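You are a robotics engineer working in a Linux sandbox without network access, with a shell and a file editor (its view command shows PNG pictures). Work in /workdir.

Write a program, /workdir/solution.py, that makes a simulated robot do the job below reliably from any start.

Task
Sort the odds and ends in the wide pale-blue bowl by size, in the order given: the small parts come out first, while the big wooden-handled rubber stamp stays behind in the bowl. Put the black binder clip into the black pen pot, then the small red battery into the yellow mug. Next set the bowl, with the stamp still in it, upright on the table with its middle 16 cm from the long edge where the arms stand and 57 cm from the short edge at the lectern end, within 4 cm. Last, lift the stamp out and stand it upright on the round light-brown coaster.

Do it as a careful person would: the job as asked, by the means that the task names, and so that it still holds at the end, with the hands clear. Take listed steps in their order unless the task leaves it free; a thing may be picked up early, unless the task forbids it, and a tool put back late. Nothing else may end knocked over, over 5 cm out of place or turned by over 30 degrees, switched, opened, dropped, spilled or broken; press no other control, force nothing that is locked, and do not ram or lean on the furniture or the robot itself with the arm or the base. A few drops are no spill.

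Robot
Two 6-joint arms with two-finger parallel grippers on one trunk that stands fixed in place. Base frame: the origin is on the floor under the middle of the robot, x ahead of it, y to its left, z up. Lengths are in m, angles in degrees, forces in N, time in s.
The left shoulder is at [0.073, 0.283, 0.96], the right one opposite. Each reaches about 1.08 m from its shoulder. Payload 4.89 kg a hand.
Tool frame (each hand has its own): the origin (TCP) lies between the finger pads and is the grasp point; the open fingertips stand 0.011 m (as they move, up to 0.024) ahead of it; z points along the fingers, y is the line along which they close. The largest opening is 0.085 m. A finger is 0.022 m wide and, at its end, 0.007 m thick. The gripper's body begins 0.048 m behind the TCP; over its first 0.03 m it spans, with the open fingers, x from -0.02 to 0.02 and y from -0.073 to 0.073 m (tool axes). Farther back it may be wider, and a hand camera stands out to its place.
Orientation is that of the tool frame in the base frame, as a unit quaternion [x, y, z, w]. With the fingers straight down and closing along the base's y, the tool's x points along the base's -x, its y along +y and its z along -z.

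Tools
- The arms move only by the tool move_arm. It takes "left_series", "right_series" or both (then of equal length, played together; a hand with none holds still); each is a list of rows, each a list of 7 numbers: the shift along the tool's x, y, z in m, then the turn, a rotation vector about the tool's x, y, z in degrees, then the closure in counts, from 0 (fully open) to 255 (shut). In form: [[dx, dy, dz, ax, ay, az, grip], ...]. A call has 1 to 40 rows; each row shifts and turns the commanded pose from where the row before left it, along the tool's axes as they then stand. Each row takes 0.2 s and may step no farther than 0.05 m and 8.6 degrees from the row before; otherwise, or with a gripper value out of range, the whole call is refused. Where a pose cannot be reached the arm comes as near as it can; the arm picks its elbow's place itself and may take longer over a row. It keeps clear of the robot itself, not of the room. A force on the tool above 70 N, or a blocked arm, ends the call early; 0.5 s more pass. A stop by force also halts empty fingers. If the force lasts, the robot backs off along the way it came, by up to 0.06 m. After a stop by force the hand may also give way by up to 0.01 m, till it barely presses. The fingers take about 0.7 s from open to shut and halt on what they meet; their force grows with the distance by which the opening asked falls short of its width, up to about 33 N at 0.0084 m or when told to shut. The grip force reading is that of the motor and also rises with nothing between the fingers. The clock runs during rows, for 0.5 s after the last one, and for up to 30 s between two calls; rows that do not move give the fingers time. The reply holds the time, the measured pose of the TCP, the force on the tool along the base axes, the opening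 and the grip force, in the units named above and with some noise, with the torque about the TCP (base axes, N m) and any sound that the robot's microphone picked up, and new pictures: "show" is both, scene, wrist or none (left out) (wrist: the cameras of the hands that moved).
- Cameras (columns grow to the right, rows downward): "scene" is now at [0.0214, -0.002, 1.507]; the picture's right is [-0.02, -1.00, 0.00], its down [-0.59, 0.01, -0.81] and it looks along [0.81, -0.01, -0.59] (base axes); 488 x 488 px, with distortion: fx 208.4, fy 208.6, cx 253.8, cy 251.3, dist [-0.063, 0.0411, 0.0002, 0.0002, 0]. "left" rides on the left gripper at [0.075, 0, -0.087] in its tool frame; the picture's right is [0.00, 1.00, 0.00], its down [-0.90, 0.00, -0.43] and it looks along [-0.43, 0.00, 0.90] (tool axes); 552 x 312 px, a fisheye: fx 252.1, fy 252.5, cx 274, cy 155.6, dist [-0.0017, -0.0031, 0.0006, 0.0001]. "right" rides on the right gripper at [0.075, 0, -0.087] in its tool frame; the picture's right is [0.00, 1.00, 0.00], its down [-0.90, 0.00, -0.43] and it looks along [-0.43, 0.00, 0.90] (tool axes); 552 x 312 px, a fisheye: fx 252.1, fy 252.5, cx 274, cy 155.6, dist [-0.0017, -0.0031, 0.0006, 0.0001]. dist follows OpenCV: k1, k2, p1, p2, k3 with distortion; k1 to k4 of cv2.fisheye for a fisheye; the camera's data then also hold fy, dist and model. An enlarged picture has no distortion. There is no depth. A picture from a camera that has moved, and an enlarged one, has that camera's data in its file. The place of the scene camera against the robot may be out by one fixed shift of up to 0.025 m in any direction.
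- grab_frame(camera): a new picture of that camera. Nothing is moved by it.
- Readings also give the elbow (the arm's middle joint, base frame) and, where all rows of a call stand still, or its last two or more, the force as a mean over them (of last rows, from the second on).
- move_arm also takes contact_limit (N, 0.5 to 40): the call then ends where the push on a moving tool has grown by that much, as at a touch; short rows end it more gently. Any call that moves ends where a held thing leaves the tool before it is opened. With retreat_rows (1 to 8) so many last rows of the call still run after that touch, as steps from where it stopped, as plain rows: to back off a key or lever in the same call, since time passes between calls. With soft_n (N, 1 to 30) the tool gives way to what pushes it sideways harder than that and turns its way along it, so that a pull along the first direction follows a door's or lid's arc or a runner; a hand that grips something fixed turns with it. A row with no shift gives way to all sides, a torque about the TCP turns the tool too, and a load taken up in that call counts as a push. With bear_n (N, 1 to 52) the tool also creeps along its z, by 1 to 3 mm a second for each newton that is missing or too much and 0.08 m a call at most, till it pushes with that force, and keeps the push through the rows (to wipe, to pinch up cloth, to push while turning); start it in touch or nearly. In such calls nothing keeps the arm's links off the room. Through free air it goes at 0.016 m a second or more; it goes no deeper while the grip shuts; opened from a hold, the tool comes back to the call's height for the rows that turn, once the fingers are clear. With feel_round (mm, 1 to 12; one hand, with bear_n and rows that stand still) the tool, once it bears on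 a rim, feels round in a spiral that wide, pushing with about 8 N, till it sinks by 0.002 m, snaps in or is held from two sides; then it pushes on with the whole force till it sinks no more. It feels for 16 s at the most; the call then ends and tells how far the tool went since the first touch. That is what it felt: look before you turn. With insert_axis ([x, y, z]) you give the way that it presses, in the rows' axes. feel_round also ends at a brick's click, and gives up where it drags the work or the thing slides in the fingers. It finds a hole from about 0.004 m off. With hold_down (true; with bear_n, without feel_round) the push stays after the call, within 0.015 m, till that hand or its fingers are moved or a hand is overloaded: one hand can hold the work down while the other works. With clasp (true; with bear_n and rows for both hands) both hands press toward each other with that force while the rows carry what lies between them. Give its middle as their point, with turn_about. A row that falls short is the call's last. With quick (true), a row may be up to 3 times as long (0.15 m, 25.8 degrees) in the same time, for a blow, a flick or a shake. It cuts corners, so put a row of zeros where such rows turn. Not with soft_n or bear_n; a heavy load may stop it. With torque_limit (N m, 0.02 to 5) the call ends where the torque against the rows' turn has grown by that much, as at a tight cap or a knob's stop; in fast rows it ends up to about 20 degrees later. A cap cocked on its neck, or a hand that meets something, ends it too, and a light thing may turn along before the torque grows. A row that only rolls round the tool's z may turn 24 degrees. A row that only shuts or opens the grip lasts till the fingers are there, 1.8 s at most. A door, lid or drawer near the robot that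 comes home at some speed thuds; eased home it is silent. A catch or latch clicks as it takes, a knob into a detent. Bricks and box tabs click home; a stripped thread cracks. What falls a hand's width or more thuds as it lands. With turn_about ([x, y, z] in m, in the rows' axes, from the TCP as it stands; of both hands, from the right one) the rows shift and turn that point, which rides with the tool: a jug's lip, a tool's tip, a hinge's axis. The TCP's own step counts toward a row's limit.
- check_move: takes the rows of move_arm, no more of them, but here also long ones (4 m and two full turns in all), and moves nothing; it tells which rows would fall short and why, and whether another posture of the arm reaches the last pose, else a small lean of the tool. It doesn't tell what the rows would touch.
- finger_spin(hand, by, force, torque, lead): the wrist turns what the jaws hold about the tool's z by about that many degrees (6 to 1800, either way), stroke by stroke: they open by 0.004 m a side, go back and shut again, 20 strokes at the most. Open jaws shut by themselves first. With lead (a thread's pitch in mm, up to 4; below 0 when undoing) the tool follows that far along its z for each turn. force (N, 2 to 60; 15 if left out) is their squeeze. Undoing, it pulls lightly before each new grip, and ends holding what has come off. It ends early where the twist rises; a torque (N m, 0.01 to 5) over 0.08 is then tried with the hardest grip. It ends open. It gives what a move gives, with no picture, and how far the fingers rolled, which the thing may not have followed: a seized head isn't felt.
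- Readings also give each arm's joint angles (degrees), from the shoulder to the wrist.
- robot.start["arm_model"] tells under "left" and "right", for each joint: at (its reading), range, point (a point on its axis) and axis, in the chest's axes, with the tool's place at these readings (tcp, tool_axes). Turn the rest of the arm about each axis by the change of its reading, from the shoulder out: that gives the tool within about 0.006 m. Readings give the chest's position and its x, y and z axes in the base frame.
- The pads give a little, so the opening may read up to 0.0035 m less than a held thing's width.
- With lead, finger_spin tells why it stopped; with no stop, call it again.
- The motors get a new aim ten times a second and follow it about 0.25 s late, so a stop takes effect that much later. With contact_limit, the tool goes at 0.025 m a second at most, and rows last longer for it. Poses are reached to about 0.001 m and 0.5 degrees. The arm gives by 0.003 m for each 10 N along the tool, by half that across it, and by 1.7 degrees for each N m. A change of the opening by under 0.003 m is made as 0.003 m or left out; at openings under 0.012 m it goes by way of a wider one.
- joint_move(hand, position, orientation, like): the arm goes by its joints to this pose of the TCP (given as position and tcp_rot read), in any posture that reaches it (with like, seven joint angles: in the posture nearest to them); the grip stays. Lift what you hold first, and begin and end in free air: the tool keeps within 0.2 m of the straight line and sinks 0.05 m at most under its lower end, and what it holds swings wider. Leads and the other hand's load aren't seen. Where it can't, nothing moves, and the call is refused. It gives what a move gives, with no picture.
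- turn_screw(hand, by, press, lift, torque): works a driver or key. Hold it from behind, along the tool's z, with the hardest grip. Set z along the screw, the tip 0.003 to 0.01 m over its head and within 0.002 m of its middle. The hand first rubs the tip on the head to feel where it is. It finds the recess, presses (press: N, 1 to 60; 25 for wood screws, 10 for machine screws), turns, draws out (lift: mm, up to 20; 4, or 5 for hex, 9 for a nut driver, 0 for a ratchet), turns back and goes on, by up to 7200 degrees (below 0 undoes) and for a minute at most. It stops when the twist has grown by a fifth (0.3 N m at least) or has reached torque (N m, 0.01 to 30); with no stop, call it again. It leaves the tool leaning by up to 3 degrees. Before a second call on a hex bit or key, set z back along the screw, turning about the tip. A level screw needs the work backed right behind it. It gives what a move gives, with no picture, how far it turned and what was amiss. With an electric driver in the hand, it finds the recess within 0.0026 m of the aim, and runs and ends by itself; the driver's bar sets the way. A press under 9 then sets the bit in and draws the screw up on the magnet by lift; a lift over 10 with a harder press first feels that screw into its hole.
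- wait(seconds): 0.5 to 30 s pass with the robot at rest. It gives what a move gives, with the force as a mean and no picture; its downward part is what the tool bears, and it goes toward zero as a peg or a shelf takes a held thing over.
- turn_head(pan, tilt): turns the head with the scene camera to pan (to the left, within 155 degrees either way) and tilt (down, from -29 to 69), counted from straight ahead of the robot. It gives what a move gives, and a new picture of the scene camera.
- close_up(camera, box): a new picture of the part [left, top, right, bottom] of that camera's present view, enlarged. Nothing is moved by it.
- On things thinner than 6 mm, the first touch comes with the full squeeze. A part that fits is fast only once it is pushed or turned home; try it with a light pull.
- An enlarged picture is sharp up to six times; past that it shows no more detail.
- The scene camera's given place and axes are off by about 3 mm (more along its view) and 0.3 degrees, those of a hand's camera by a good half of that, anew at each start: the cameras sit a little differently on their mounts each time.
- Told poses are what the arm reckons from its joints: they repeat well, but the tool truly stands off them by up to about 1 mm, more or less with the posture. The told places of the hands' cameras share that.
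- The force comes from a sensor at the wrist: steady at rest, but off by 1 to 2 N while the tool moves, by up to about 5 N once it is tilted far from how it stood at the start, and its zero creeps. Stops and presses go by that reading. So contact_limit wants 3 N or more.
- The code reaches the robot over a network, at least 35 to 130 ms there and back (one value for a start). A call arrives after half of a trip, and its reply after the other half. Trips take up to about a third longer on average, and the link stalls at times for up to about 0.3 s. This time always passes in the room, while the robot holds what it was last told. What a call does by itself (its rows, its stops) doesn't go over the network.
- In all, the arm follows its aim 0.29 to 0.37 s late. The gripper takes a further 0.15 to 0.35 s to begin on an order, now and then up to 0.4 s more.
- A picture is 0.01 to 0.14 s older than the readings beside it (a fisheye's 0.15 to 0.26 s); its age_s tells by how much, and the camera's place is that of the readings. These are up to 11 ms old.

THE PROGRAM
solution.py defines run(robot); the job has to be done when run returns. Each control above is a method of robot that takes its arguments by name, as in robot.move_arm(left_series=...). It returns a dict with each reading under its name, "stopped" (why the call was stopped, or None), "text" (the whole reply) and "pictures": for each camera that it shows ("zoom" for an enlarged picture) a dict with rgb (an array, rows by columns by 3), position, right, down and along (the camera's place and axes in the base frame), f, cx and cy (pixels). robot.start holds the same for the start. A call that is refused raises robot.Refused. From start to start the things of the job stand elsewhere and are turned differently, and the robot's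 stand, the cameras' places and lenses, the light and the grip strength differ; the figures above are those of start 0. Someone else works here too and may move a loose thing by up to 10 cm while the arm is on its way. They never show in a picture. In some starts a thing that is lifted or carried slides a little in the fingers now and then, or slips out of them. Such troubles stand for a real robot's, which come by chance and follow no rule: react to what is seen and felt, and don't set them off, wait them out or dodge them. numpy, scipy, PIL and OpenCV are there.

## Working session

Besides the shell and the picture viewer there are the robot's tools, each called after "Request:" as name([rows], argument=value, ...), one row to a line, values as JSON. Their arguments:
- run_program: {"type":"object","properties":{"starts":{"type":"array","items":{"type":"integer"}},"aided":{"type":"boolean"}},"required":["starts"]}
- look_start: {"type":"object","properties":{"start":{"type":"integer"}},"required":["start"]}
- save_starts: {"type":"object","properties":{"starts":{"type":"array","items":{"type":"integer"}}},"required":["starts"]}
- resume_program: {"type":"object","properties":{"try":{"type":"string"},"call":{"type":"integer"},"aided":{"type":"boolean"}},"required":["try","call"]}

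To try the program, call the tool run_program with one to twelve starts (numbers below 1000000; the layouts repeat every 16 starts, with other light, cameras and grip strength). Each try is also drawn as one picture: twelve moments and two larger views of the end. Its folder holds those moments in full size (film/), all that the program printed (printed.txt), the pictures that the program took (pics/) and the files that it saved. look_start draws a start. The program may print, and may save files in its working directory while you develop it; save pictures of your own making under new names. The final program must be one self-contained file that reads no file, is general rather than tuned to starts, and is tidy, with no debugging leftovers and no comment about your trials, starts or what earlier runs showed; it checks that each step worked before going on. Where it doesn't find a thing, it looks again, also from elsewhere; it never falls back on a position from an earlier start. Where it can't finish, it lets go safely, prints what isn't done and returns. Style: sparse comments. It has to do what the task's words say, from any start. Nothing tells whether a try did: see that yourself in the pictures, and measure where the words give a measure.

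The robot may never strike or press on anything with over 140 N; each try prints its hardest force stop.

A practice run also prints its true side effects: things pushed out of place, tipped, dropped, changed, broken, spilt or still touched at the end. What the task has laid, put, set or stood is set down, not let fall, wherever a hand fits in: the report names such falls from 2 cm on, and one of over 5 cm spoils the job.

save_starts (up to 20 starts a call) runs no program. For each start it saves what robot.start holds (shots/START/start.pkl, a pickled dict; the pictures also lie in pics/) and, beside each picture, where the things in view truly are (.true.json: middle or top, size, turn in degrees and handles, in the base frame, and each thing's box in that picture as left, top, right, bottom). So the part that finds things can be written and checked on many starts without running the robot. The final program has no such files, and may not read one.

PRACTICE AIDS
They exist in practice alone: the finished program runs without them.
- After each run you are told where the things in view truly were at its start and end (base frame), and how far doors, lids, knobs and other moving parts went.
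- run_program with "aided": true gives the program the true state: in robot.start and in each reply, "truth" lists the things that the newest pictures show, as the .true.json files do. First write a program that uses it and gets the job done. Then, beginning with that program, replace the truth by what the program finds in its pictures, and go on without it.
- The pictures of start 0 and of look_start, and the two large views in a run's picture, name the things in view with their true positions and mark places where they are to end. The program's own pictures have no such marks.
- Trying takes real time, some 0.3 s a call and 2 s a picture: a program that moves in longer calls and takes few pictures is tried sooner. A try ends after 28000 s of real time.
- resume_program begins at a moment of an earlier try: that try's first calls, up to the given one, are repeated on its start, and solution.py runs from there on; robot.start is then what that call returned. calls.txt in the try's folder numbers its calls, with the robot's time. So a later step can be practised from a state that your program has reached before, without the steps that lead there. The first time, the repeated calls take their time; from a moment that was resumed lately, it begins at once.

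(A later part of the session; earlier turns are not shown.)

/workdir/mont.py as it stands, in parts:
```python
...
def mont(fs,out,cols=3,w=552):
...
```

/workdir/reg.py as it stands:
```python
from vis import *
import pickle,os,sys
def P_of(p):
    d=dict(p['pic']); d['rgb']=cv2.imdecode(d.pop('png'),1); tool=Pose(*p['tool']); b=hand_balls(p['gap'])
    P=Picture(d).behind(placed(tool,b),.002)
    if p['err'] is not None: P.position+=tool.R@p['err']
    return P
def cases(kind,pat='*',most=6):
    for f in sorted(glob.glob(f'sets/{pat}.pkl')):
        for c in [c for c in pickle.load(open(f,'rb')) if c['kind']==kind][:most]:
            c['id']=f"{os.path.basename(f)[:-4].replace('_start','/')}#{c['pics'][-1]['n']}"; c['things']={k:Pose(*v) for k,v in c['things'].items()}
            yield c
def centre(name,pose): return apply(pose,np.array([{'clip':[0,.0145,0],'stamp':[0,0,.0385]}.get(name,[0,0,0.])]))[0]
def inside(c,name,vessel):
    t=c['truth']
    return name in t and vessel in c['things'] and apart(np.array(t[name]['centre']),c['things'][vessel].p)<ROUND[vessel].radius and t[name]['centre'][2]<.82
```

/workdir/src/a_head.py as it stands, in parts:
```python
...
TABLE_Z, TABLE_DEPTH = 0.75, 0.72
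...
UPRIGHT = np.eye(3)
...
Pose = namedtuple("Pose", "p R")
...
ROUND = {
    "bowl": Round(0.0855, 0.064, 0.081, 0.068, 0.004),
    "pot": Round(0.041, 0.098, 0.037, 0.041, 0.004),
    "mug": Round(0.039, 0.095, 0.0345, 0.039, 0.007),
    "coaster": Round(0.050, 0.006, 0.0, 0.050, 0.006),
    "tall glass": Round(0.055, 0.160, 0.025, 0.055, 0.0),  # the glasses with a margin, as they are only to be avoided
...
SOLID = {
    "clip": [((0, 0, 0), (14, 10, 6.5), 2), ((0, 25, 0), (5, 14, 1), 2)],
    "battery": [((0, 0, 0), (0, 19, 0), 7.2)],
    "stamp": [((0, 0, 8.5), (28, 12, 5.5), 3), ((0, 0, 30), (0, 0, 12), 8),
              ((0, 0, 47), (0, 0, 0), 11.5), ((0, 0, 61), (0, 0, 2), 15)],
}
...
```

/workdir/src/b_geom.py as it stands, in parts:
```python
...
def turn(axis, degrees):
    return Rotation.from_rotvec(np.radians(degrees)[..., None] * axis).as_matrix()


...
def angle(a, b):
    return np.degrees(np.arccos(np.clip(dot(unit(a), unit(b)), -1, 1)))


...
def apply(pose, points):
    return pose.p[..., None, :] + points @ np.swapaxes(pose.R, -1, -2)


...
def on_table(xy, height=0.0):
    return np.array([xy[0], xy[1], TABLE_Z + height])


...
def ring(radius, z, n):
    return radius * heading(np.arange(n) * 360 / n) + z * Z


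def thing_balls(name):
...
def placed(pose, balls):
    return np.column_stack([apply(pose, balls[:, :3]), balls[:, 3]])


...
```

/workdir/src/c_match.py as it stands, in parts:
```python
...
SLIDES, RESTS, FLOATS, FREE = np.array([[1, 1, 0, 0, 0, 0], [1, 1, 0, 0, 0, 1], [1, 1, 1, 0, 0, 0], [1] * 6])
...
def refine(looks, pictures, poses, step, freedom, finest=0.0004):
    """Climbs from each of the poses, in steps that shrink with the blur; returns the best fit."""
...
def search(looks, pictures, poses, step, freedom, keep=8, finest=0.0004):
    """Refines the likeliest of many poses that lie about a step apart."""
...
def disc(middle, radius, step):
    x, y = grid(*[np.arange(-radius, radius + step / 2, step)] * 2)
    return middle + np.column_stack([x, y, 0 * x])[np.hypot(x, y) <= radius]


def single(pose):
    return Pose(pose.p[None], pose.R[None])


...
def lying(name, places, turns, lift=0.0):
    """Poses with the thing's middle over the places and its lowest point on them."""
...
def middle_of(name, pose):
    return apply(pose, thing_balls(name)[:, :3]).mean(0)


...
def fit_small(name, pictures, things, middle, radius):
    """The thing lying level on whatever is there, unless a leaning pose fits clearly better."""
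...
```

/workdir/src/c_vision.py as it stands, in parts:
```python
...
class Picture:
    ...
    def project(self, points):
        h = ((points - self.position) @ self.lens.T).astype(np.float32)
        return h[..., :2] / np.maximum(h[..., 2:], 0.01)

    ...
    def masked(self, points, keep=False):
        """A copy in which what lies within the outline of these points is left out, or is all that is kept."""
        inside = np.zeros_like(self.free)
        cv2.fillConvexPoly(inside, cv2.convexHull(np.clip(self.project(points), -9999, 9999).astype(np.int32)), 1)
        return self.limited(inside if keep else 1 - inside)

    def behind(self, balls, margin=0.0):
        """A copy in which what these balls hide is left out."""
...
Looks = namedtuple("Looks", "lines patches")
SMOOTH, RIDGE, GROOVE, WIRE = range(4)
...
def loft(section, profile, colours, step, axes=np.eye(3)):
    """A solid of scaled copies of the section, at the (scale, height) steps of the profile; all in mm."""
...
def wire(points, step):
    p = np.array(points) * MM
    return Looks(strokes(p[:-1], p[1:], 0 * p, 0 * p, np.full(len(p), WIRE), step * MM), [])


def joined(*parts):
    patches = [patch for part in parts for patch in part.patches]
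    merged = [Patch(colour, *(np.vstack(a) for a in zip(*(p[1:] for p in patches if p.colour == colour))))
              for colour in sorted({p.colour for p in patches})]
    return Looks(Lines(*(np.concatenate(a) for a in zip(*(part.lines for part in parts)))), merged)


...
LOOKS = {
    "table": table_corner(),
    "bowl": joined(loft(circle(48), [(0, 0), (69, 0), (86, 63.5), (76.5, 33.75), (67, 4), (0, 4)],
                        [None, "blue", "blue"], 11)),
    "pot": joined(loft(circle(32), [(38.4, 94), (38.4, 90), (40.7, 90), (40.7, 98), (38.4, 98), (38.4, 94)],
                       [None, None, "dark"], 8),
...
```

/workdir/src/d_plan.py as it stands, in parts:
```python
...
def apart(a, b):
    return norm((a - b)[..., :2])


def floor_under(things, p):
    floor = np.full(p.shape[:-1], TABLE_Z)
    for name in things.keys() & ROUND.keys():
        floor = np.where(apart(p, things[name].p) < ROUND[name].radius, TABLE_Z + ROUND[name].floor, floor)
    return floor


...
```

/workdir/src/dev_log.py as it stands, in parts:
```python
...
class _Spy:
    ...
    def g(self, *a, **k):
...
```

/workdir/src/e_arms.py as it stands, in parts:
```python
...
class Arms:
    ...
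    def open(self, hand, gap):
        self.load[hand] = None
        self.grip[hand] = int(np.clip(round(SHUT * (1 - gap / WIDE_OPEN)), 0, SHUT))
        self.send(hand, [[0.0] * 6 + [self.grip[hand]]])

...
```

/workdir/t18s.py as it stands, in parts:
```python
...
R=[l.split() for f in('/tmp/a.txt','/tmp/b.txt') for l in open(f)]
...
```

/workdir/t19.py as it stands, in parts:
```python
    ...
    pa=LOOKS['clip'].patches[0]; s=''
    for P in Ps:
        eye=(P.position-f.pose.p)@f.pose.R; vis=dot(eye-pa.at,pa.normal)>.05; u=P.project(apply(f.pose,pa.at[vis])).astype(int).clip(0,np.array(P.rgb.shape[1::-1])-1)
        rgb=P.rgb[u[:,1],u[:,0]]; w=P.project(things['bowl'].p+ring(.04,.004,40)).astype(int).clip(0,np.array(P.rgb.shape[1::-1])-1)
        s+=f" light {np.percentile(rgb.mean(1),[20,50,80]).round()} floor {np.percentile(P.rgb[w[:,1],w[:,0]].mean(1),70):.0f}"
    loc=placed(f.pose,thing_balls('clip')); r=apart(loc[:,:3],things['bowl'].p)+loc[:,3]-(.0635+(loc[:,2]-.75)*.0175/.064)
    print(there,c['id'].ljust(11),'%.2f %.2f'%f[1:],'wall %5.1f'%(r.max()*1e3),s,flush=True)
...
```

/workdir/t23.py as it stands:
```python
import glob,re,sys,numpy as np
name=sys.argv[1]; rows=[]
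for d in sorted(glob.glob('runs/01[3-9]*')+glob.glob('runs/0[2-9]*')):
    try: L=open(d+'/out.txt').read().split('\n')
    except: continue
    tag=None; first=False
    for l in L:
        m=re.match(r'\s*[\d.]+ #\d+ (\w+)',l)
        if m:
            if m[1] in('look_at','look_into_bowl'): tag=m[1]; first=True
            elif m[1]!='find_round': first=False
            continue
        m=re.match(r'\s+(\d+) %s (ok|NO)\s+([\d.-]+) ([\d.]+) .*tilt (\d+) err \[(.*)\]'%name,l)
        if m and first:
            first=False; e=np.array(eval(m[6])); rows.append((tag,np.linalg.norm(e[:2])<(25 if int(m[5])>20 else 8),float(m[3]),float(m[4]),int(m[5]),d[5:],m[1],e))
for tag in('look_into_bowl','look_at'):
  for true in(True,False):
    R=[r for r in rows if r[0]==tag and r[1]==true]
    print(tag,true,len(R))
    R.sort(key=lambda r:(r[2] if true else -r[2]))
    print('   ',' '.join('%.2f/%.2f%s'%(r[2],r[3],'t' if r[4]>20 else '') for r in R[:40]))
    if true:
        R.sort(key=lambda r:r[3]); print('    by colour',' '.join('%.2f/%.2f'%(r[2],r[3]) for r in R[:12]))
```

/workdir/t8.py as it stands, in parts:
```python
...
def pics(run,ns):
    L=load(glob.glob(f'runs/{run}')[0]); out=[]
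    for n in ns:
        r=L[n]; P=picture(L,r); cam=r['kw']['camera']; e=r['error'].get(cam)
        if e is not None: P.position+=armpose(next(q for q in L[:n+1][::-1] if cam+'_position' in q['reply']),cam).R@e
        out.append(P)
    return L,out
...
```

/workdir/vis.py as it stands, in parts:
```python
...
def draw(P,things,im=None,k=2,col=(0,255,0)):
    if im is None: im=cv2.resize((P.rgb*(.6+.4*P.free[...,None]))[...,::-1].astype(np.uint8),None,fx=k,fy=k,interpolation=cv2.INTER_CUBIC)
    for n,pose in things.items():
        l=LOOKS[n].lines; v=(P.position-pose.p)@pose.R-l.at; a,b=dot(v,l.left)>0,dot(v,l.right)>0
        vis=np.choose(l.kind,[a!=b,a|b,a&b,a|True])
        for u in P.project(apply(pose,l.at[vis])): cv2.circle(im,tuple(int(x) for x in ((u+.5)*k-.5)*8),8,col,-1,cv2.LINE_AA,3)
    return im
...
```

```bash
cd /workdir; python t23.py clip; cat t18mod.py t18s.py; cat > t27.py <<'E'
from t8 import *
from scipy.optimize import minimize
L,Ps=pics('019_start0',[33,35,37,39])
T={k:Pose(*v) for k,v in L[39]['things'].items()}
print(T['clip'], L[39]['truth']['clip'])
def model(q,step=1.):
    y0,h,y1,m,yp,zp,w,lx0,ly0,lx1,ly1,lx2,ly2,lx3,ly3,lz=q
    ax=np.array([Y,Z,X]); prof=[(0,-w),(1,-w),(1,w),(0,w)]
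    body=loft([(y0,-h),(y1,-m),(y1,m),(y0,h)],prof,['black']*3,step,ax)
    parts=[body]
    for s in(1,-1):
        parts.append(wire([(-w,y0,s*h),(-w,yp,s*zp),(w,yp,s*zp),(w,y0,s*h)],step))
        half=[(lx0,ly0),(lx1,ly1),(lx2,ly2),(lx3,ly3)]
    pts=[(-x,y,0) for x,y in half]+[(x,y,0) for x,y in half[::-1]]
    parts.append(wire(pts,step))
    return joined(*parts)
q=np.array([-10.5,8.4,10,1,4.5,6.5,15.8,12,9.5,5,15,6.3,36,3,39.5,1])
pose=Pose(T['clip'].p,T['clip'].R@turn(X,-7.))
fs=[refine(model(q),[P],single(pose),.002,SLIDES,.0002) for P in Ps]
for f in fs: print(f.pose.p*1e3,f[1:])
ims=[]
for P,f in zip(Ps,fs):
    LOOKS['clip']=model(q); im=draw(P,{'clip':f.pose},k=4); c=(P.project(apply(f.pose,np.array([[0,.014,0]]))[0])*4).astype(int); im=cv2.copyMakeBorder(im,600,600,600,600,0)
    ims.append(im[c[1]+600-560:c[1]+600+560,c[0]+600-560:c[0]+600+560])
mont(ims,'v/m.png',2,800)
E
python t27.py
```

```text
look_into_bowl True 82
    0.30/0.89t 0.32/0.84t 0.33/0.86t 0.34/0.82t 0.40/0.68 0.41/0.79t 0.42/0.85t 0.42/0.81 0.44/0.79t 0.44/0.81 0.44/0.78 0.44/0.80 0.44/0.82 0.45/0.94 0.45/0.83 0.45/0.83 0.45/0.82 0.45/0.95 0.46/0.97 0.46/0.88 0.46/0.86 0.46/0.80 0.46/0.80 0.48/0.98 0.48/0.90 0.49/0.94 0.49/0.87 0.50/0.97 0.50/0.87 0.50/0.88 0.50/0.97 0.50/0.83t 0.51/0.91 0.51/0.91 0.51/0.92 0.51/0.90 0.51/0.69 0.52/0.89 0.52/0.85t 0.53/0.98
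    by colour 0.40/0.68 0.54/0.68 0.55/0.68 0.56/0.68 0.51/0.69 0.54/0.69 0.53/0.70 0.53/0.72 0.53/0.72 0.54/0.74 0.55/0.74 0.55/0.74
look_into_bowl False 11
    0.32/0.89t 0.31/0.75t 0.31/0.82t 0.30/0.81t 0.29/0.82t 0.21/0.83t 0.20/0.99t 0.19/0.81t 0.19/0.76t 0.19/0.82t 0.17/0.78t
look_at True 55
    0.39/0.87t 0.41/0.71 0.44/0.73 0.45/0.71 0.46/0.62 0.46/0.77 0.47/0.63 0.47/0.80 0.48/0.61 0.48/0.60 0.48/0.80 0.49/0.59 0.49/0.62 0.49/0.63 0.49/0.63 0.49/0.94 0.49/0.82 0.50/0.62 0.50/0.85 0.51/0.60 0.52/0.89 0.52/0.79 0.52/0.64 0.53/0.88 0.54/0.87 0.54/0.87 0.54/0.82 0.54/0.94 0.54/0.69 0.55/0.83 0.55/0.88 0.55/0.90 0.56/0.70 0.56/0.53 0.56/0.95 0.57/0.86 0.57/0.87 0.57/0.69 0.57/0.72 0.58/0.97
    by colour 0.59/0.49 0.58/0.51 0.56/0.53 0.61/0.53 0.61/0.55 0.59/0.58 0.49/0.59 0.48/0.60 0.51/0.60 0.63/0.60 0.48/0.61 0.46/0.62
look_at False 32
    0.48/0.69t 0.48/0.69t 0.45/0.71t 0.43/0.81t 0.42/0.72t 0.41/0.60t 0.40/0.69t 0.40/0.63t 0.39/0.61t 0.38/0.65t 0.37/0.65t 0.35/0.97t 0.33/0.64t 0.31/0.48t 0.29/0.71t 0.28/0.91t 0.25/0.99t 0.24/0.89t 0.21/0.78t 0.21/0.73t 0.20/0.95t 0.19/0.86t 0.18/0.78t 0.18/0.73t 0.17/0.82t 0.17/0.79t 0.16/0.60t 0.16/0.84t 0.16/0.75t 0.15/0.99t 0.13/0.35 0.09/0.57t
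def fits(G,pictures,things):
    globals().update({k:v for k,v in G.items() if k!='fits'})
    bowl=things['bowl'].p; rim=bowl+ring(ROUND['bowl'].inner,ROUND['bowl'].height,24)
    out={'stamp':fit_small('stamp',pictures,things,bowl,.066)}
    inside=[p.masked(rim,keep=True) for p in pictures]
    if credible('stamp',out['stamp']): inside=[p.behind(placed(out['stamp'].pose,thing_balls('stamp'))) for p in inside]
    for n in('clip','battery'): out[n]=fit_small(n,inside,things,bowl,.066)
    return out
import numpy as np
R=[l.split() for f in('/tmp/a.txt','/tmp/b.txt') for l in open(f)]
for n in('clip','battery','stamp'):
    for t in'10':
        A=np.array([[float(x) for x in r[3:]] for r in R if r[0]==n and r[1]==t])
        if not len(A): continue
        q=[0,10,50,90,100]; print(n,t,len(A),'outline',np.percentile(A[:,0],q).round(2),'colour',np.percentile(A[:,1],q).round(2),'sum',np.percentile(A[:,0]+A[:,1],q).round(2),'err',np.percentile(A[:,2],[50,90,100]).round(1) if t=='1' else '')
Pose(p=array([0.8, 0.6, 0.8]), R=array([[ 1. ,  0.1,  0. ],
       [-0.1,  1. ,  0. ],
       [ 0. ,  0. ,  1. ]])) {'name': 'binder clip', 'centre': [0.761, 0.608, 0.759], 'size': [0.032, 0.053, 0.017], 'yaw': -5.0, 'tilt': 0, 'foot_top_z': [0.75, 0.767]}
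[759.8 593.6 758.5] (np.float64(0.3344292948804178), np.float64(0.8277592748340435))
[758.9 594.2 758.5] (np.float64(0.39298993871397203), np.float64(0.9035236622745808))
[760.3 594.7 758.5] (np.float64(0.4770114180254633), np.float64(0.84060028589314))
[760.4 594.2 758.5] (np.float64(0.397933367785168), np.float64(0.7544064867184905))
```

View /workdir/v/m.png

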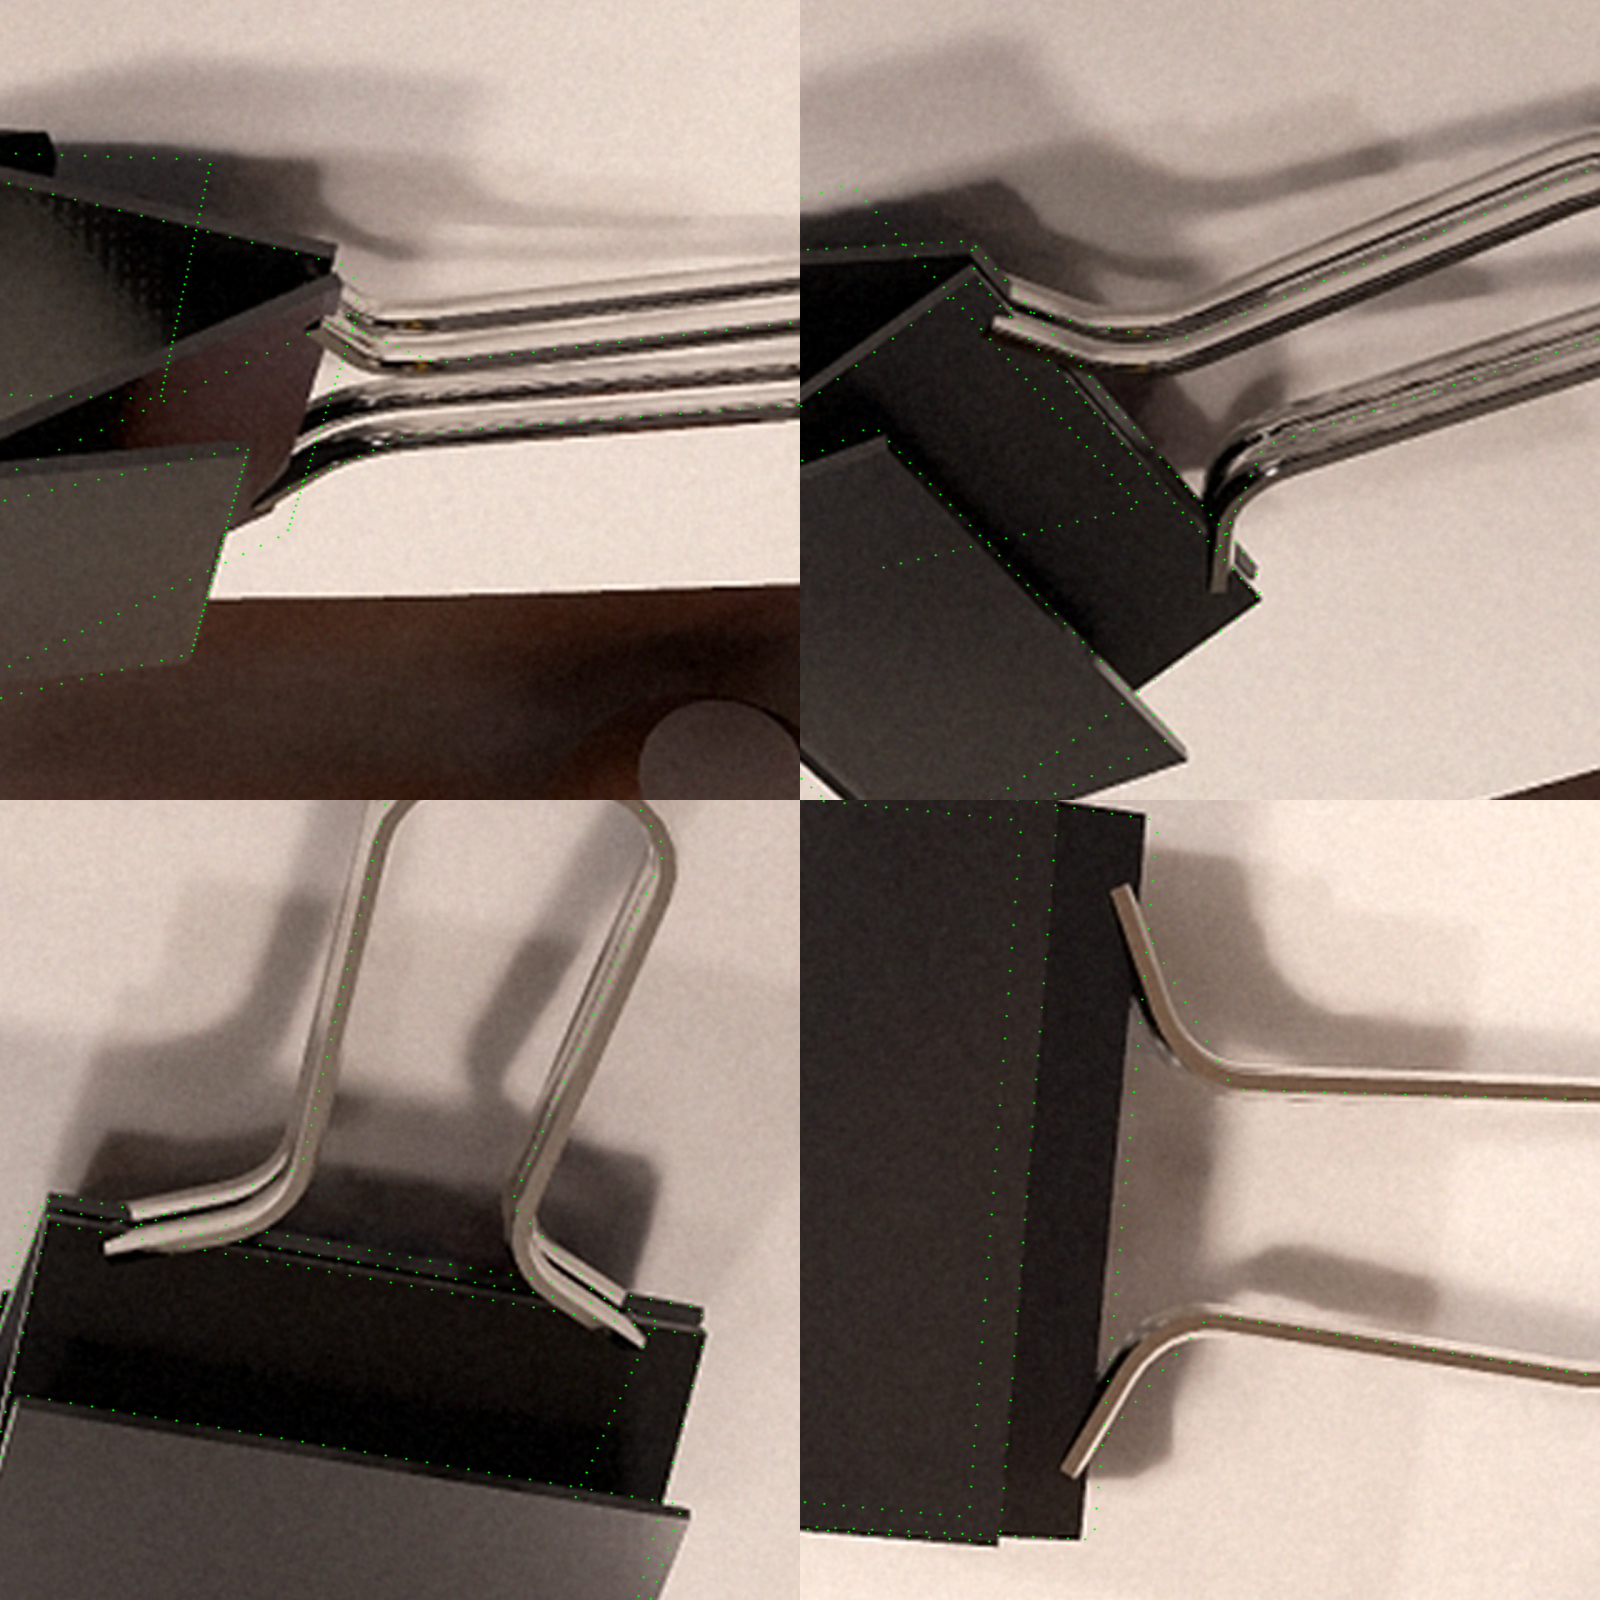

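```bash
cd /workdir; cat t13.py; cat > t28.py <<'E'
# clip model variants on logged cases
from reg import *
var=sys.argv[1]
ax=np.array([Y,Z,X]); w=15.8; prof=[(0,-w),(1,-w),(1,w),(0,w)]
half=[(12,9.5),(5,14.5),(6.3,35.5),(3,39.3)]
loop=wire([(-x,y,0) for x,y in half]+[(x,y,0) for x,y in half[::-1]],2)
if var!='A':
    SOLID['clip']=[((0,-7.5,0),(14,1,6.2),2),((0,2,0),(14,6,4),2),((0,25,0),(5,13,0),2)]
    def resting(name):
        tips={"clip":[turn(X,-7.),turn(X,90.)],"battery":[UPRIGHT],"stamp":[UPRIGHT,turn(X,90.0),turn(Y,105.0)]}[name]
        return np.array([turn(Z,yaw)@tip for tip in tips for yaw in np.arange(0,360,15.0)])
    hull=[(-10.5,-8.4),(4.5,-6.5),(10,-1),(10,1),(4.5,6.5),(-10.5,8.4)]
    notch=[(-10.5,-8.4),(4.5,-6.5),(4,-3.1),(10,0),(4,3.1),(4.5,6.5),(-10.5,8.4)]
    body=loft(notch if var in'CE' else hull,prof,['black']*3,2,ax)
    if var in 'DE': body=Looks(body.lines._replace(kind=np.where(body.lines.kind==RIDGE,SMOOTH,body.lines.kind)),body.patches)
    LOOKS['clip']=joined(body,loop)
allc=[c for c in cases('bowl','01[4-9]*',most=12)]; allc=[c for i,c in enumerate(allc) if ('018' in c['id'] or '017' in c['id'] or i%4==0)]
op=[c for c in cases('open','01[4-9]*',most=12) if c['name']=='clip']
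for c in allc+op:
    Ps=[P_of(p) for p in c['pics']]; things={k:v for k,v in c['things'].items() if k not in SOLID}
    if 'clip' not in c['truth']: continue
    t=c['truth']['clip']
    if c['kind']=='bowl':
        bowl=things['bowl'].p; rim=bowl+ring(ROUND['bowl'].inner,ROUND['bowl'].height,24); Q=[p.masked(rim,keep=True) for p in Ps]
        if 'stamp' in c['things']: Q=[p.behind(placed(c['things']['stamp'],thing_balls('stamp'))) for p in Q]
        f=fit_small('clip',Q,things,bowl,.066); there=inside(c,'clip','bowl')
    else:
        P=Ps[0]; ray=np.linalg.solve(P.lens,[P.rgb.shape[1]/2,P.rgb.shape[0]/2,1]); place=on_table(P.position+ray*(TABLE_Z+.02-P.position[2])/ray[2])
        f=fit_small('clip',Ps,things,place,.055); there=apart(place,np.array(t['centre']))<.06 and not inside(c,'clip','pot')
    print(c['kind'],int(there),c['id'],'%.2f %.2f %.1f'%(f.outline,f.colour,1e3*apart(centre('clip',f.pose),np.array(t['centre']))),t['tilt'],round(angle(f.pose.R[:,2],Z)),flush=True)
E
(for v in A B C; do OMP_NUM_THREADS=1 OPENBLAS_NUM_THREADS=1 python t28.py $v > /tmp/c$v.txt 2>&1; done) & (for v in D E; do OMP_NUM_THREADS=1 OPENBLAS_NUM_THREADS=1 python t28.py $v > /tmp/c$v.txt 2>&1; done) & sleep 240; wc -l /tmp/c?.txt; tail -3 /tmp/cD.txt
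```

```text
# offline feasibility of fallen things at random places
from vis import *
import sys
for f in ['e_arms','e_eyes','e_scout','f_job']: exec(open(f'/workdir/src/{f}.py').read())
def job_of(s):
    J=Job.__new__(Job); J.scout=Scout.__new__(Scout); T=J.things=J.scout.things=dict(things_of(s)); J.missed=[]; b=T['bowl'].p.copy(); J.spare=b
    T['glass']=Pose(b+[-.14,.43,0],UPRIGHT); T['tall glass']=Pose(b+[.08,-.25,0],UPRIGHT); J.scout.table=Pose(b+[-.27,.78,0],UPRIGHT)
    T['mug']=Pose(T['mug'].p,turn(Z,s*77.))
    return J,T,b
def free(name,T,pose): 
    b=thing_balls(name); return clearance(pose,b,{k:v for k,v in T.items() if k not in(name,'coaster')})
if __name__=='__main__':
  rng=np.random.default_rng(int(sys.argv[2])); name=sys.argv[1]
  for i in range(int(sys.argv[3])):
    s=rng.integers(16); J,T,b=job_of(s); T.pop('clip')
    if name!='clip': T.pop('battery')
    if name=='stamp': T['bowl']=Pose(b+[-.11,.21,0],UPRIGHT)
    a,c=T['bowl'].p,T[TARGET[name]].p
    if name=='clip': T['battery']=things_of(s)['battery']
    while True:
        p=a+(c-a)*rng.uniform(-.1,1.1)*(len(sys.argv)<5)+np.append(rng.normal(size=2)*.05,0); p[2]=floor_under(T,p)
        if len(sys.argv)>4 and apart(p,a)>.066: continue
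        Rs=resting(name); R=turn(Z,rng.uniform(0,15))@Rs[rng.integers(24 if name=='stamp' else 0,len(Rs))]
        pose=pick_out(lying(name,p[None],R[None]),0)
        if 0<free(name,T,pose)<(1 if name=='stamp' else .012) and not (name!='stamp' and apart(p,c)<.04) and apart(p,T['pot'].p)>.04 and J.scout.on_top(p[None])[0]: break
    T[name]=pose; t0=time.time(); steps=[]
    for k in range(4):
        aim,g=J.plan(name,TARGET[name]); target=aim.target; d=J.way_to_free(name,g)
        if d:
            steps.append(d.name+'[%s] drag%s %.1f/%.1f lean %d by %d'%('%.1f'%g.score if g else '-','-top' if d.lift<0 else '-side',d.press.score,d.score,angle(d.press.pose.R[:,2],-Z),norm(d.shift)*1e3)); T[d.name]=shifted(T[d.name],d.shift); continue
        if g is None:
            steps.append('NONE'); import pickle; pickle.dump(({k:tuple(v) for k,v in T.items()},s),open(f'/tmp/none_{name}{i}.pkl','wb')); steps.append(f'#{i}'); break
        held=compose(inverse(g.pose),T[name]); pl=plan_placing(name,g,held,T,aim)
        steps.append('%s %s w%d (%.1f) %d/%d'%(target,g.hand[0],g.width*1e3,g.score,angle(g.pose.R[:,2],-Z),angle(pl.pose.R[:,2],-Z))); T[name]=compose(pl.pose,held)
        if target==TARGET[name]: break
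    print(s,np.round(p[:2],2).tolist(),'tilt %d'%angle(R[:,2],Z),'in' if apart(p,a)<.08 else '','cl %d'%(free(name,T,pose)*1e3),' | '.join(steps),'%.0fs'%(time.time()-t0),flush=True)
  167 /tmp/cA.txt
   32 /tmp/cB.txt
  167 /tmp/cD.txt
  114 /tmp/cE.txt
  480 total
open 1 019/0#69 0.58 0.67 0.8 0 0
open 1 019/0#83 0.63 0.55 2.7 0 0
open 1 019/0#97 0.59 0.53 2.1 0 0
```

```bash
cd /workdir; while pgrep -f t28.py >/dev/null; do sleep 5; done; cat > t28s.py <<'E'
import numpy as np,sys
for v in sys.argv[1]:
    R=[l.split() for l in open(f'/tmp/c{v}.txt')]
    for kind in('bowl','open'):
        for t in '10':
            A=[r for r in R if r[0]==kind and r[1]==t]; A.sort(key=lambda r:float(r[3])*(1 if t=='1' else -1))
            print(v,kind,t,len(A),'med %.2f'%np.median([float(r[3]) for r in A]),' '.join('%s/%s%s'%(r[3][1:],r[4][1:],'(%s,%s,%s)'%(r[5],r[6],r[7]) if t=='1' else '') for r in A[:7]))
E
python t28s.py ABCDE
```

```text
A bowl 1 59 med 0.53 .30/.89(3.9,97,101) .32/.84(3.8,97,101) .33/.86(2.6,97,101) .33/.95(0.8,0,0) .34/.82(2.7,97,101) .41/.79(3.2,97,101) .42/.81(2.3,166,0)
A bowl 0 37 med 0.19 .41/.80 .38/.73 .30/.83 .29/.86 .28/.82 .25/.72 .24/.74
A open 1 60 med 0.54 .23/.93(52.4,97,85) .27/.74(1.9,97,101) .33/.79(9.4,97,101) .39/.87(6.0,97,101) .41/.71(2.1,166,0) .43/.73(1.8,166,0) .45/.71(1.8,166,0)
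A open 0 11 med 0.20 .29/.00 .26/.51 .24/.89 .22/.97 .22/.77 .20/.87 .18/.82
B bowl 1 59 med 0.47 .28/.85(1.2,97,101) .30/.85(3.6,97,101) .30/.80(3.6,97,101) .33/.95(2.9,0,0) .37/.91(32.2,0,0) .37/.83(1.1,97,89) .38/.79(1.6,0,0)
B bowl 0 37 med 0.20 .33/.74 .31/.83 .30/.89 .28/.83 .25/.84 .24/.77 .24/.86
B open 1 60 med 0.51 .12/.98(52.0,97,101) .17/.93(50.0,97,95) .18/.84(6.4,97,0) .26/.71(54.3,166,101) .28/.68(44.5,0,101) .29/.96(64.5,0,76) .33/.88(5.8,97,101)
B open 0 11 med 0.21 .37/.84 .28/.93 .27/.90 .25/.51 .22/.88 .21/.99 .16/.86
C bowl 1 59 med 0.48 .27/.83(0.8,97,101) .28/.91(14.0,0,101) .29/.85(0.7,97,101) .31/.81(3.7,97,101) .32/.96(2.7,0,0) .35/.99(1.8,0,0) .35/.80(3.2,97,101)
C bowl 0 37 med 0.18 .37/.85 .34/.82 .32/.84 .31/.75 .26/.95 .25/.82 .25/.54
C open 1 60 med 0.48 .14/.95(48.3,97,86) .15/.85(6.5,97,0) .17/.92(56.2,0,101) .23/.71(54.2,166,101) .24/.72(59.0,166,101) .25/.64(58.4,166,101) .25/.66(52.3,166,101)
C open 0 11 med 0.18 .37/.85 .29/.92 .24/.50 .22/.97 .22/.88 .18/.85 .15/.39
D bowl 1 59 med 0.49 .22/.89(81.0,97,101) .35/.91(14.0,0,101) .38/.87(14.3,0,101) .39/.94(2.9,0,0) .39/.96(2.0,0,0) .39/.88(3.1,97,95) .40/.98(2.0,0,0)
D bowl 0 37 med 0.25 .49/.82 .47/.74 .41/.74 .37/.88 .33/.91 .33/.81 .32/.88
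D open 1 60 med 0.53 .14/.99(81.7,97,101) .20/.95(48.8,97,95) .27/.88(88.4,97,74) .36/.96(64.4,0,104) .40/.88(5.8,97,101) .43/.61(2.4,166,0) .43/.70(3.1,166,0)
D open 0 11 med 0.24 .39/.92 .29/.81 .27/.99 .26/.99 .25/.82 .24/.43 .22/.89
E bowl 1 59 med 0.51 .28/.97(32.3,0,0) .28/.91(14.0,0,101) .32/.96(2.4,0,0) .34/.98(2.1,0,0) .36/.84(1.3,97,100) .37/.94(1.9,0,0) .37/.91(1.4,0,0)
E bowl 0 37 med 0.20 .44/.77 .42/.82 .36/.79 .34/.89 .34/.70 .33/.57 .30/.92
E open 1 60 med 0.48 .17/.94(48.1,97,86) .19/.89(56.1,0,101) .30/.82(6.4,97,101) .31/.72(1.9,1,0) .35/.73(57.2,166,90) .35/.75(60.6,166,91) .36/.87(4.2,97,101)
E open 0 11 med 0.18 .35/.89 .25/.99 .23/.97 .19/.42 .18/.88 .18/.83 .13/.78
```

```bash
cd /workdir; sed -i 's/^    hull=/    import vis; vis.resting=resting\n    hull=/' t28.py; export OMP_NUM_THREADS=1 OPENBLAS_NUM_THREADS=1; (for v in B C; do python t28.py $v > /tmp/c$v.txt 2>&1; done) & (for v in D E; do python t28.py $v > /tmp/c$v.txt 2>&1; done); wait; python t28s.py BCDE; for v in A B C; do grep "^bowl 0" /tmp/c$v.txt | sort -k4 -r | head -4; done
```

```text
B bowl 1 59 med 0.51 .27/.85(1.1,97,90) .30/.84(3.3,97,90) .32/.85(6.7,97,90) .33/.80(6.5,97,90) .36/.93(0.6,0,7) .39/.93(2.0,0,7) .39/.89(1.3,0,7)
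B bowl 0 37 med 0.18 .43/.68 .39/.83 .28/.93 .26/.89 .25/.84 .25/.72 .25/.66
B open 1 60 med 0.55 .10/.00(49.8,97,90) .15/.94(48.2,97,86) .23/.73(57.2,166,90) .23/.74(55.6,166,90) .37/.80(1.2,97,90) .38/.67(6.7,97,90) .43/.74(1.4,166,7)
B open 0 11 med 0.20 .26/.88 .24/.51 .23/.99 .23/.00 .22/.98 .20/.80 .17/.82
C bowl 1 59 med 0.49 .30/.86(2.2,97,90) .33/.83(2.3,97,90) .34/.87(3.8,97,90) .34/.82(4.0,97,90) .35/.83(4.6,97,90) .35/.83(4.6,97,90) .38/.94(0.6,0,7)
C bowl 0 37 med 0.16 .43/.69 .34/.87 .30/.79 .30/.75 .28/.79 .28/.78 .25/.86
C open 1 60 med 0.50 .11/.96(91.6,97,90) .14/.96(49.2,97,94) .15/.91(59.5,0,90) .24/.69(53.7,166,90) .27/.63(59.4,166,90) .27/.64(58.5,166,90) .27/.70(60.9,166,90)
C open 0 11 med 0.16 .32/.88 .29/.92 .24/.52 .21/.98 .21/.88 .16/.83 .14/.79
D bowl 1 59 med 0.53 .32/.84(2.1,97,90) .36/.84(6.9,97,90) .38/.79(6.6,97,90) .40/.95(1.9,0,7) .41/.88(4.1,97,93) .43/.86(18.4,0,90) .44/.97(24.8,0,127)
D bowl 0 37 med 0.22 .48/.69 .47/.74 .47/.83 .46/.74 .42/.72 .39/.74 .33/.81
D open 1 60 med 0.56 .19/.99(44.8,97,90) .19/.96(48.2,97,94) .41/.67(6.7,97,90) .42/.95(2.8,166,144) .44/.70(1.9,166,7) .45/.74(1.2,166,7) .45/.80(1.0,97,90)
D open 0 11 med 0.24 .36/.93 .32/.90 .27/.99 .26/.99 .24/.80 .24/.93 .19/.42
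E bowl 1 59 med 0.47 .32/.86(3.3,97,90) .33/.82(4.2,97,90) .34/.83(4.6,97,90) .35/.82(3.0,97,90) .35/.83(4.7,97,90) .36/.94(0.7,0,7) .37/.94(2.2,0,7)
E bowl 0 37 med 0.17 .45/.77 .44/.85 .36/.79 .35/.77 .34/.89 .34/.70 .34/.64
E open 1 60 med 0.47 .18/.94(48.1,97,85) .26/.98(46.3,97,74) .29/.63(57.9,166,90) .29/.62(57.9,166,90) .29/.71(58.1,166,90) .32/.77(16.2,0,90) .33/.94(67.9,0,78)
E open 0 11 med 0.14 .31/.88 .27/.98 .23/.97 .22/.90 .15/.41 .14/.83 .13/.88
bowl 0 018/5#121 0.41 0.80 309.8 97 66
bowl 0 018/13#109 0.38 0.73 364.7 0 66
bowl 0 016/11#94 0.30 0.83 397.9 166 101
bowl 0 016/3#68 0.29 0.86 347.4 0 96
bowl 0 018/13#123 0.43 0.68 360.2 0 76
bowl 0 018/5#121 0.39 0.83 311.6 97 63
bowl 0 016/3#119 0.28 0.93 375.5 0 113
bowl 0 016/11#94 0.26 0.89 398.9 166 90
bowl 0 018/13#123 0.43 0.69 361.2 0 74
bowl 0 016/11#94 0.34 0.87 407.3 166 77
bowl 0 016/12#122 0.30 0.79 228.0 0 76
bowl 0 018/13#109 0.30 0.75 362.3 0 71
```

```bash
cd /workdir; grep "^bowl 1" /tmp/cB.txt | sort -k4 | head -7; grep "^open 1" /tmp/cB.txt | sort -k4 | head -7; python - <<'E'
s=open('t28.py').read()
s=s.replace("for c in allc+op:","ims=[]\nfor c in [c for c in allc+op if c['id'] in sys.argv[2:]]:")
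s+='''    for P in Ps:
        im=draw(P,{'clip':f.pose},k=2); cc=(P.project(middle_of('clip',f.pose))*2).astype(int); im=cv2.copyMakeBorder(im,600,600,600,600,0)
        ims.append(im[cc[1]+600-200:cc[1]+600+200,cc[0]+600-200:cc[0]+600+200])
mont(ims,'v/m.png',4,400)
'''
open('t29.py','w').write(s)
E
python t29.py B $(grep "^bowl 1" /tmp/cB.txt | sort -k4 | head -4 | cut -d' ' -f3) 018/13#123 018/5#121 $(grep "^open 1" /tmp/cB.txt | sort -k4 | sed -n '2p;3p' | cut -d' ' -f3)
```

```text
bowl 1 018/13#35 0.27 0.85 1.1 97 90
bowl 1 018/13#43 0.30 0.84 3.3 97 90
bowl 1 018/14#56 0.32 0.85 6.7 97 90
bowl 1 018/14#64 0.33 0.80 6.5 97 90
bowl 1 018/5#18 0.36 0.93 0.6 0 7
bowl 1 018/1#20 0.39 0.89 1.3 0 7
bowl 1 017/3#20 0.39 0.93 2.0 0 7
open 1 018/14#70 0.10 1.00 49.8 97 90
open 1 018/14#76 0.15 0.94 48.2 97 86
open 1 014/0#93 0.23 0.73 57.2 166 90
open 1 014/0#101 0.23 0.74 55.6 166 90
open 1 018/13#61 0.37 0.80 1.2 97 90
open 1 018/14#74 0.38 0.67 6.7 97 90
open 1 014/1#81 0.43 0.74 1.4 166 7
bowl 1 018/13#35 0.27 0.85 1.1 97 90
bowl 1 018/13#43 0.30 0.84 3.3 97 90
bowl 0 018/13#123 0.43 0.68 360.2 0 76
bowl 1 018/14#56 0.32 0.85 6.7 97 90
bowl 1 018/14#64 0.33 0.80 6.5 97 90
bowl 0 018/5#121 0.39 0.83 311.6 97 63
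open 1 014/0#93 0.23 0.73 57.2 166 90
open 1 018/14#76 0.15 0.94 48.2 97 86
```

View /workdir/v/m.png

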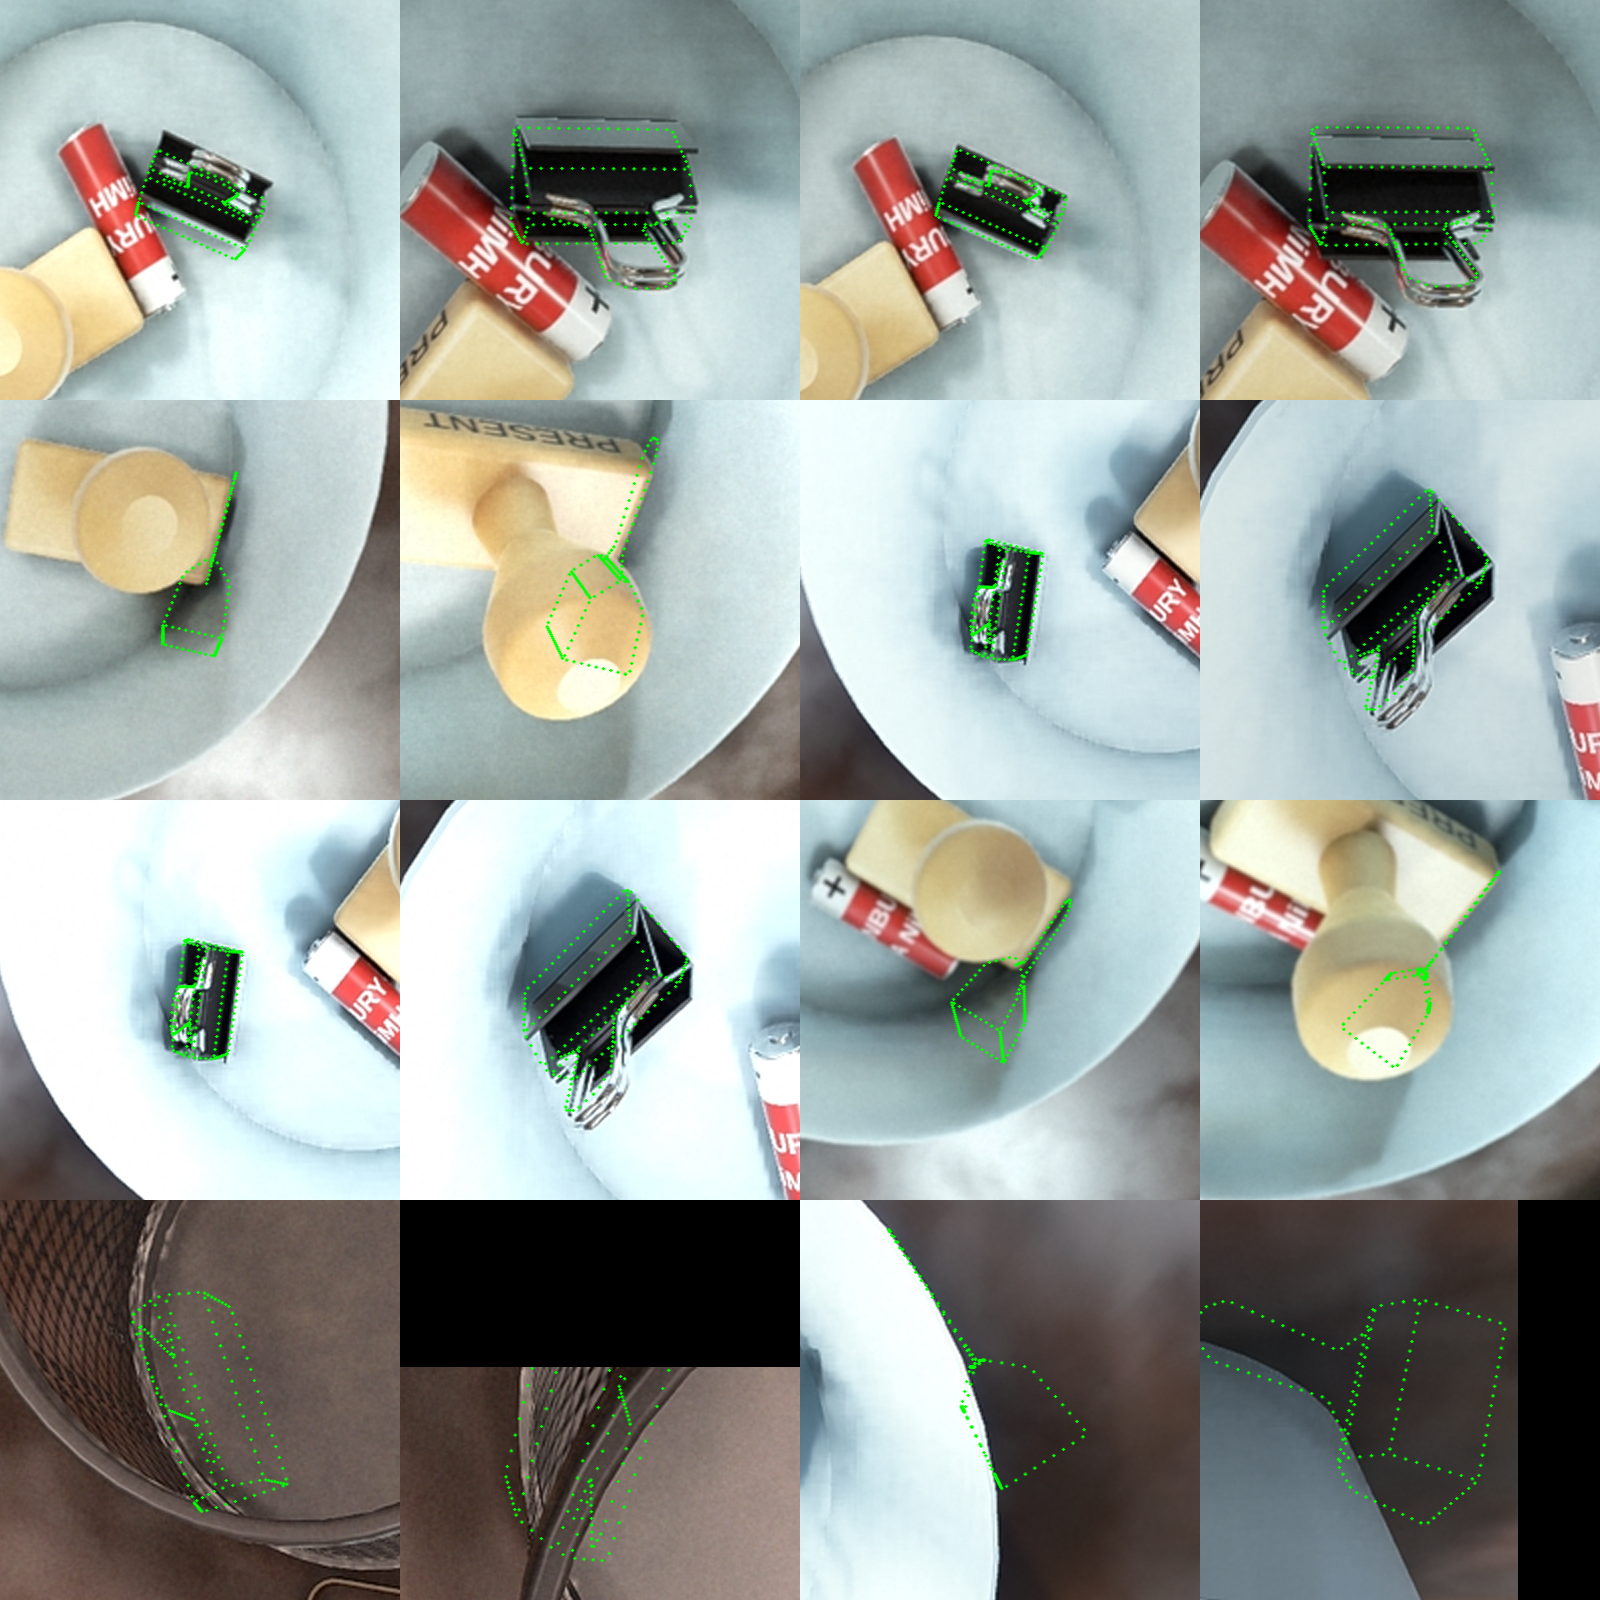

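```bash
cd /workdir; cat > t30.py <<'E'
s=open('t28.py').read().split('allc=')[0]; exec(s)
for c in list(cases('bowl','018*',most=12))+[c for c in cases('open','01[4-9]*',most=12) if c['name']=='clip']:
    t=c['truth'].get('clip')
    if not t or t['tilt']!=97 or 'clip' not in c['things'] and c['kind']=='open': continue
    if c['kind']=='bowl' and not inside(c,'clip','bowl'): continue
    Ps=[P_of(p) for p in c['pics']]
    pl=np.array(t['centre']); pl[2]=floor_under({k:v for k,v in c['things'].items() if k not in SOLID},pl)
    start=lying('clip',disc(pl,.006,.003),np.array([turn(Z,t['yaw']+k)@turn(X,90.) for k in(-5,0,5)]))
    f=search(LOOKS['clip'],Ps,start,.003,RESTS); g=refine(LOOKS['clip'],Ps,single(f.pose),.003,FREE)
    print(c['id'],t['centre'],t['size'],t['foot_top_z'],'%.2f %.2f'%(f.outline,g.outline),(g.pose.p-f.pose.p)*1e3,round(angle(g.pose.R[:,1],Z)),[None if p['err'] is None else p['err']*1e3 for p in c['pics']],['%.2f'%refine(LOOKS['clip'],[P],single(f.pose),.003,RESTS).outline for P in Ps])
E
python t30.py B
```

```text
018/13#35 [0.772, 0.04, 0.779] [0.032, 0.053, 0.017] [0.752, 0.806] 0.27 0.33 [-0.2  0.5 -2.4] 3 [array([-1. , -0.7,  2.3]), array([-1. , -0.7,  2.3])] ['0.35', '0.35']
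018/13#43 [0.772, 0.04, 0.779] [0.032, 0.053, 0.017] [0.752, 0.806] 0.34 0.34 [-1.9 -1.8  0.2] 6 [array([-1. , -0.7,  2.3]), array([-1. , -0.7,  2.3])] ['0.33', '0.38']
018/14#34 [0.874, 0.028, 0.779] [0.032, 0.053, 0.017] [0.752, 0.806] 0.34 0.42 [ 0.2  0.1 -1.9] 3 [array([ 2. ,  4.3, -4.1]), array([ 2. ,  4.3, -4.1])] ['0.45', '0.28']
018/14#42 [0.874, 0.028, 0.779] [0.032, 0.053, 0.017] [0.752, 0.806] 0.35 0.45 [ 0.2  0.  -2. ] 3 [array([ 2. ,  4.3, -4.1]), array([ 2. ,  4.3, -4.1])] ['0.46', '0.33']
018/14#56 [0.81, 0.02, 0.779] [0.032, 0.053, 0.017] [0.752, 0.806] 0.32 0.34 [ 0.  -0.2 -0.1] 3 [array([ 2. ,  4.3, -4.1]), array([ 2. ,  4.3, -4.1])] ['0.39', '0.47']
018/14#64 [0.81, 0.02, 0.779] [0.032, 0.053, 0.017] [0.752, 0.806] 0.33 0.35 [-0.1 -0.2 -0.4] 2 [array([ 2. ,  4.3, -4.1]), array([ 2. ,  4.3, -4.1])] ['0.39', '0.47']
018/13#61 [0.772, 0.04, 0.779] [0.032, 0.053, 0.017] [0.752, 0.806] 0.37 0.41 [-0.2  0.4 -2.5] 3 [array([-1. , -0.7,  2.3]), array([-1. , -0.7,  2.3])] ['0.34', '0.40']
```

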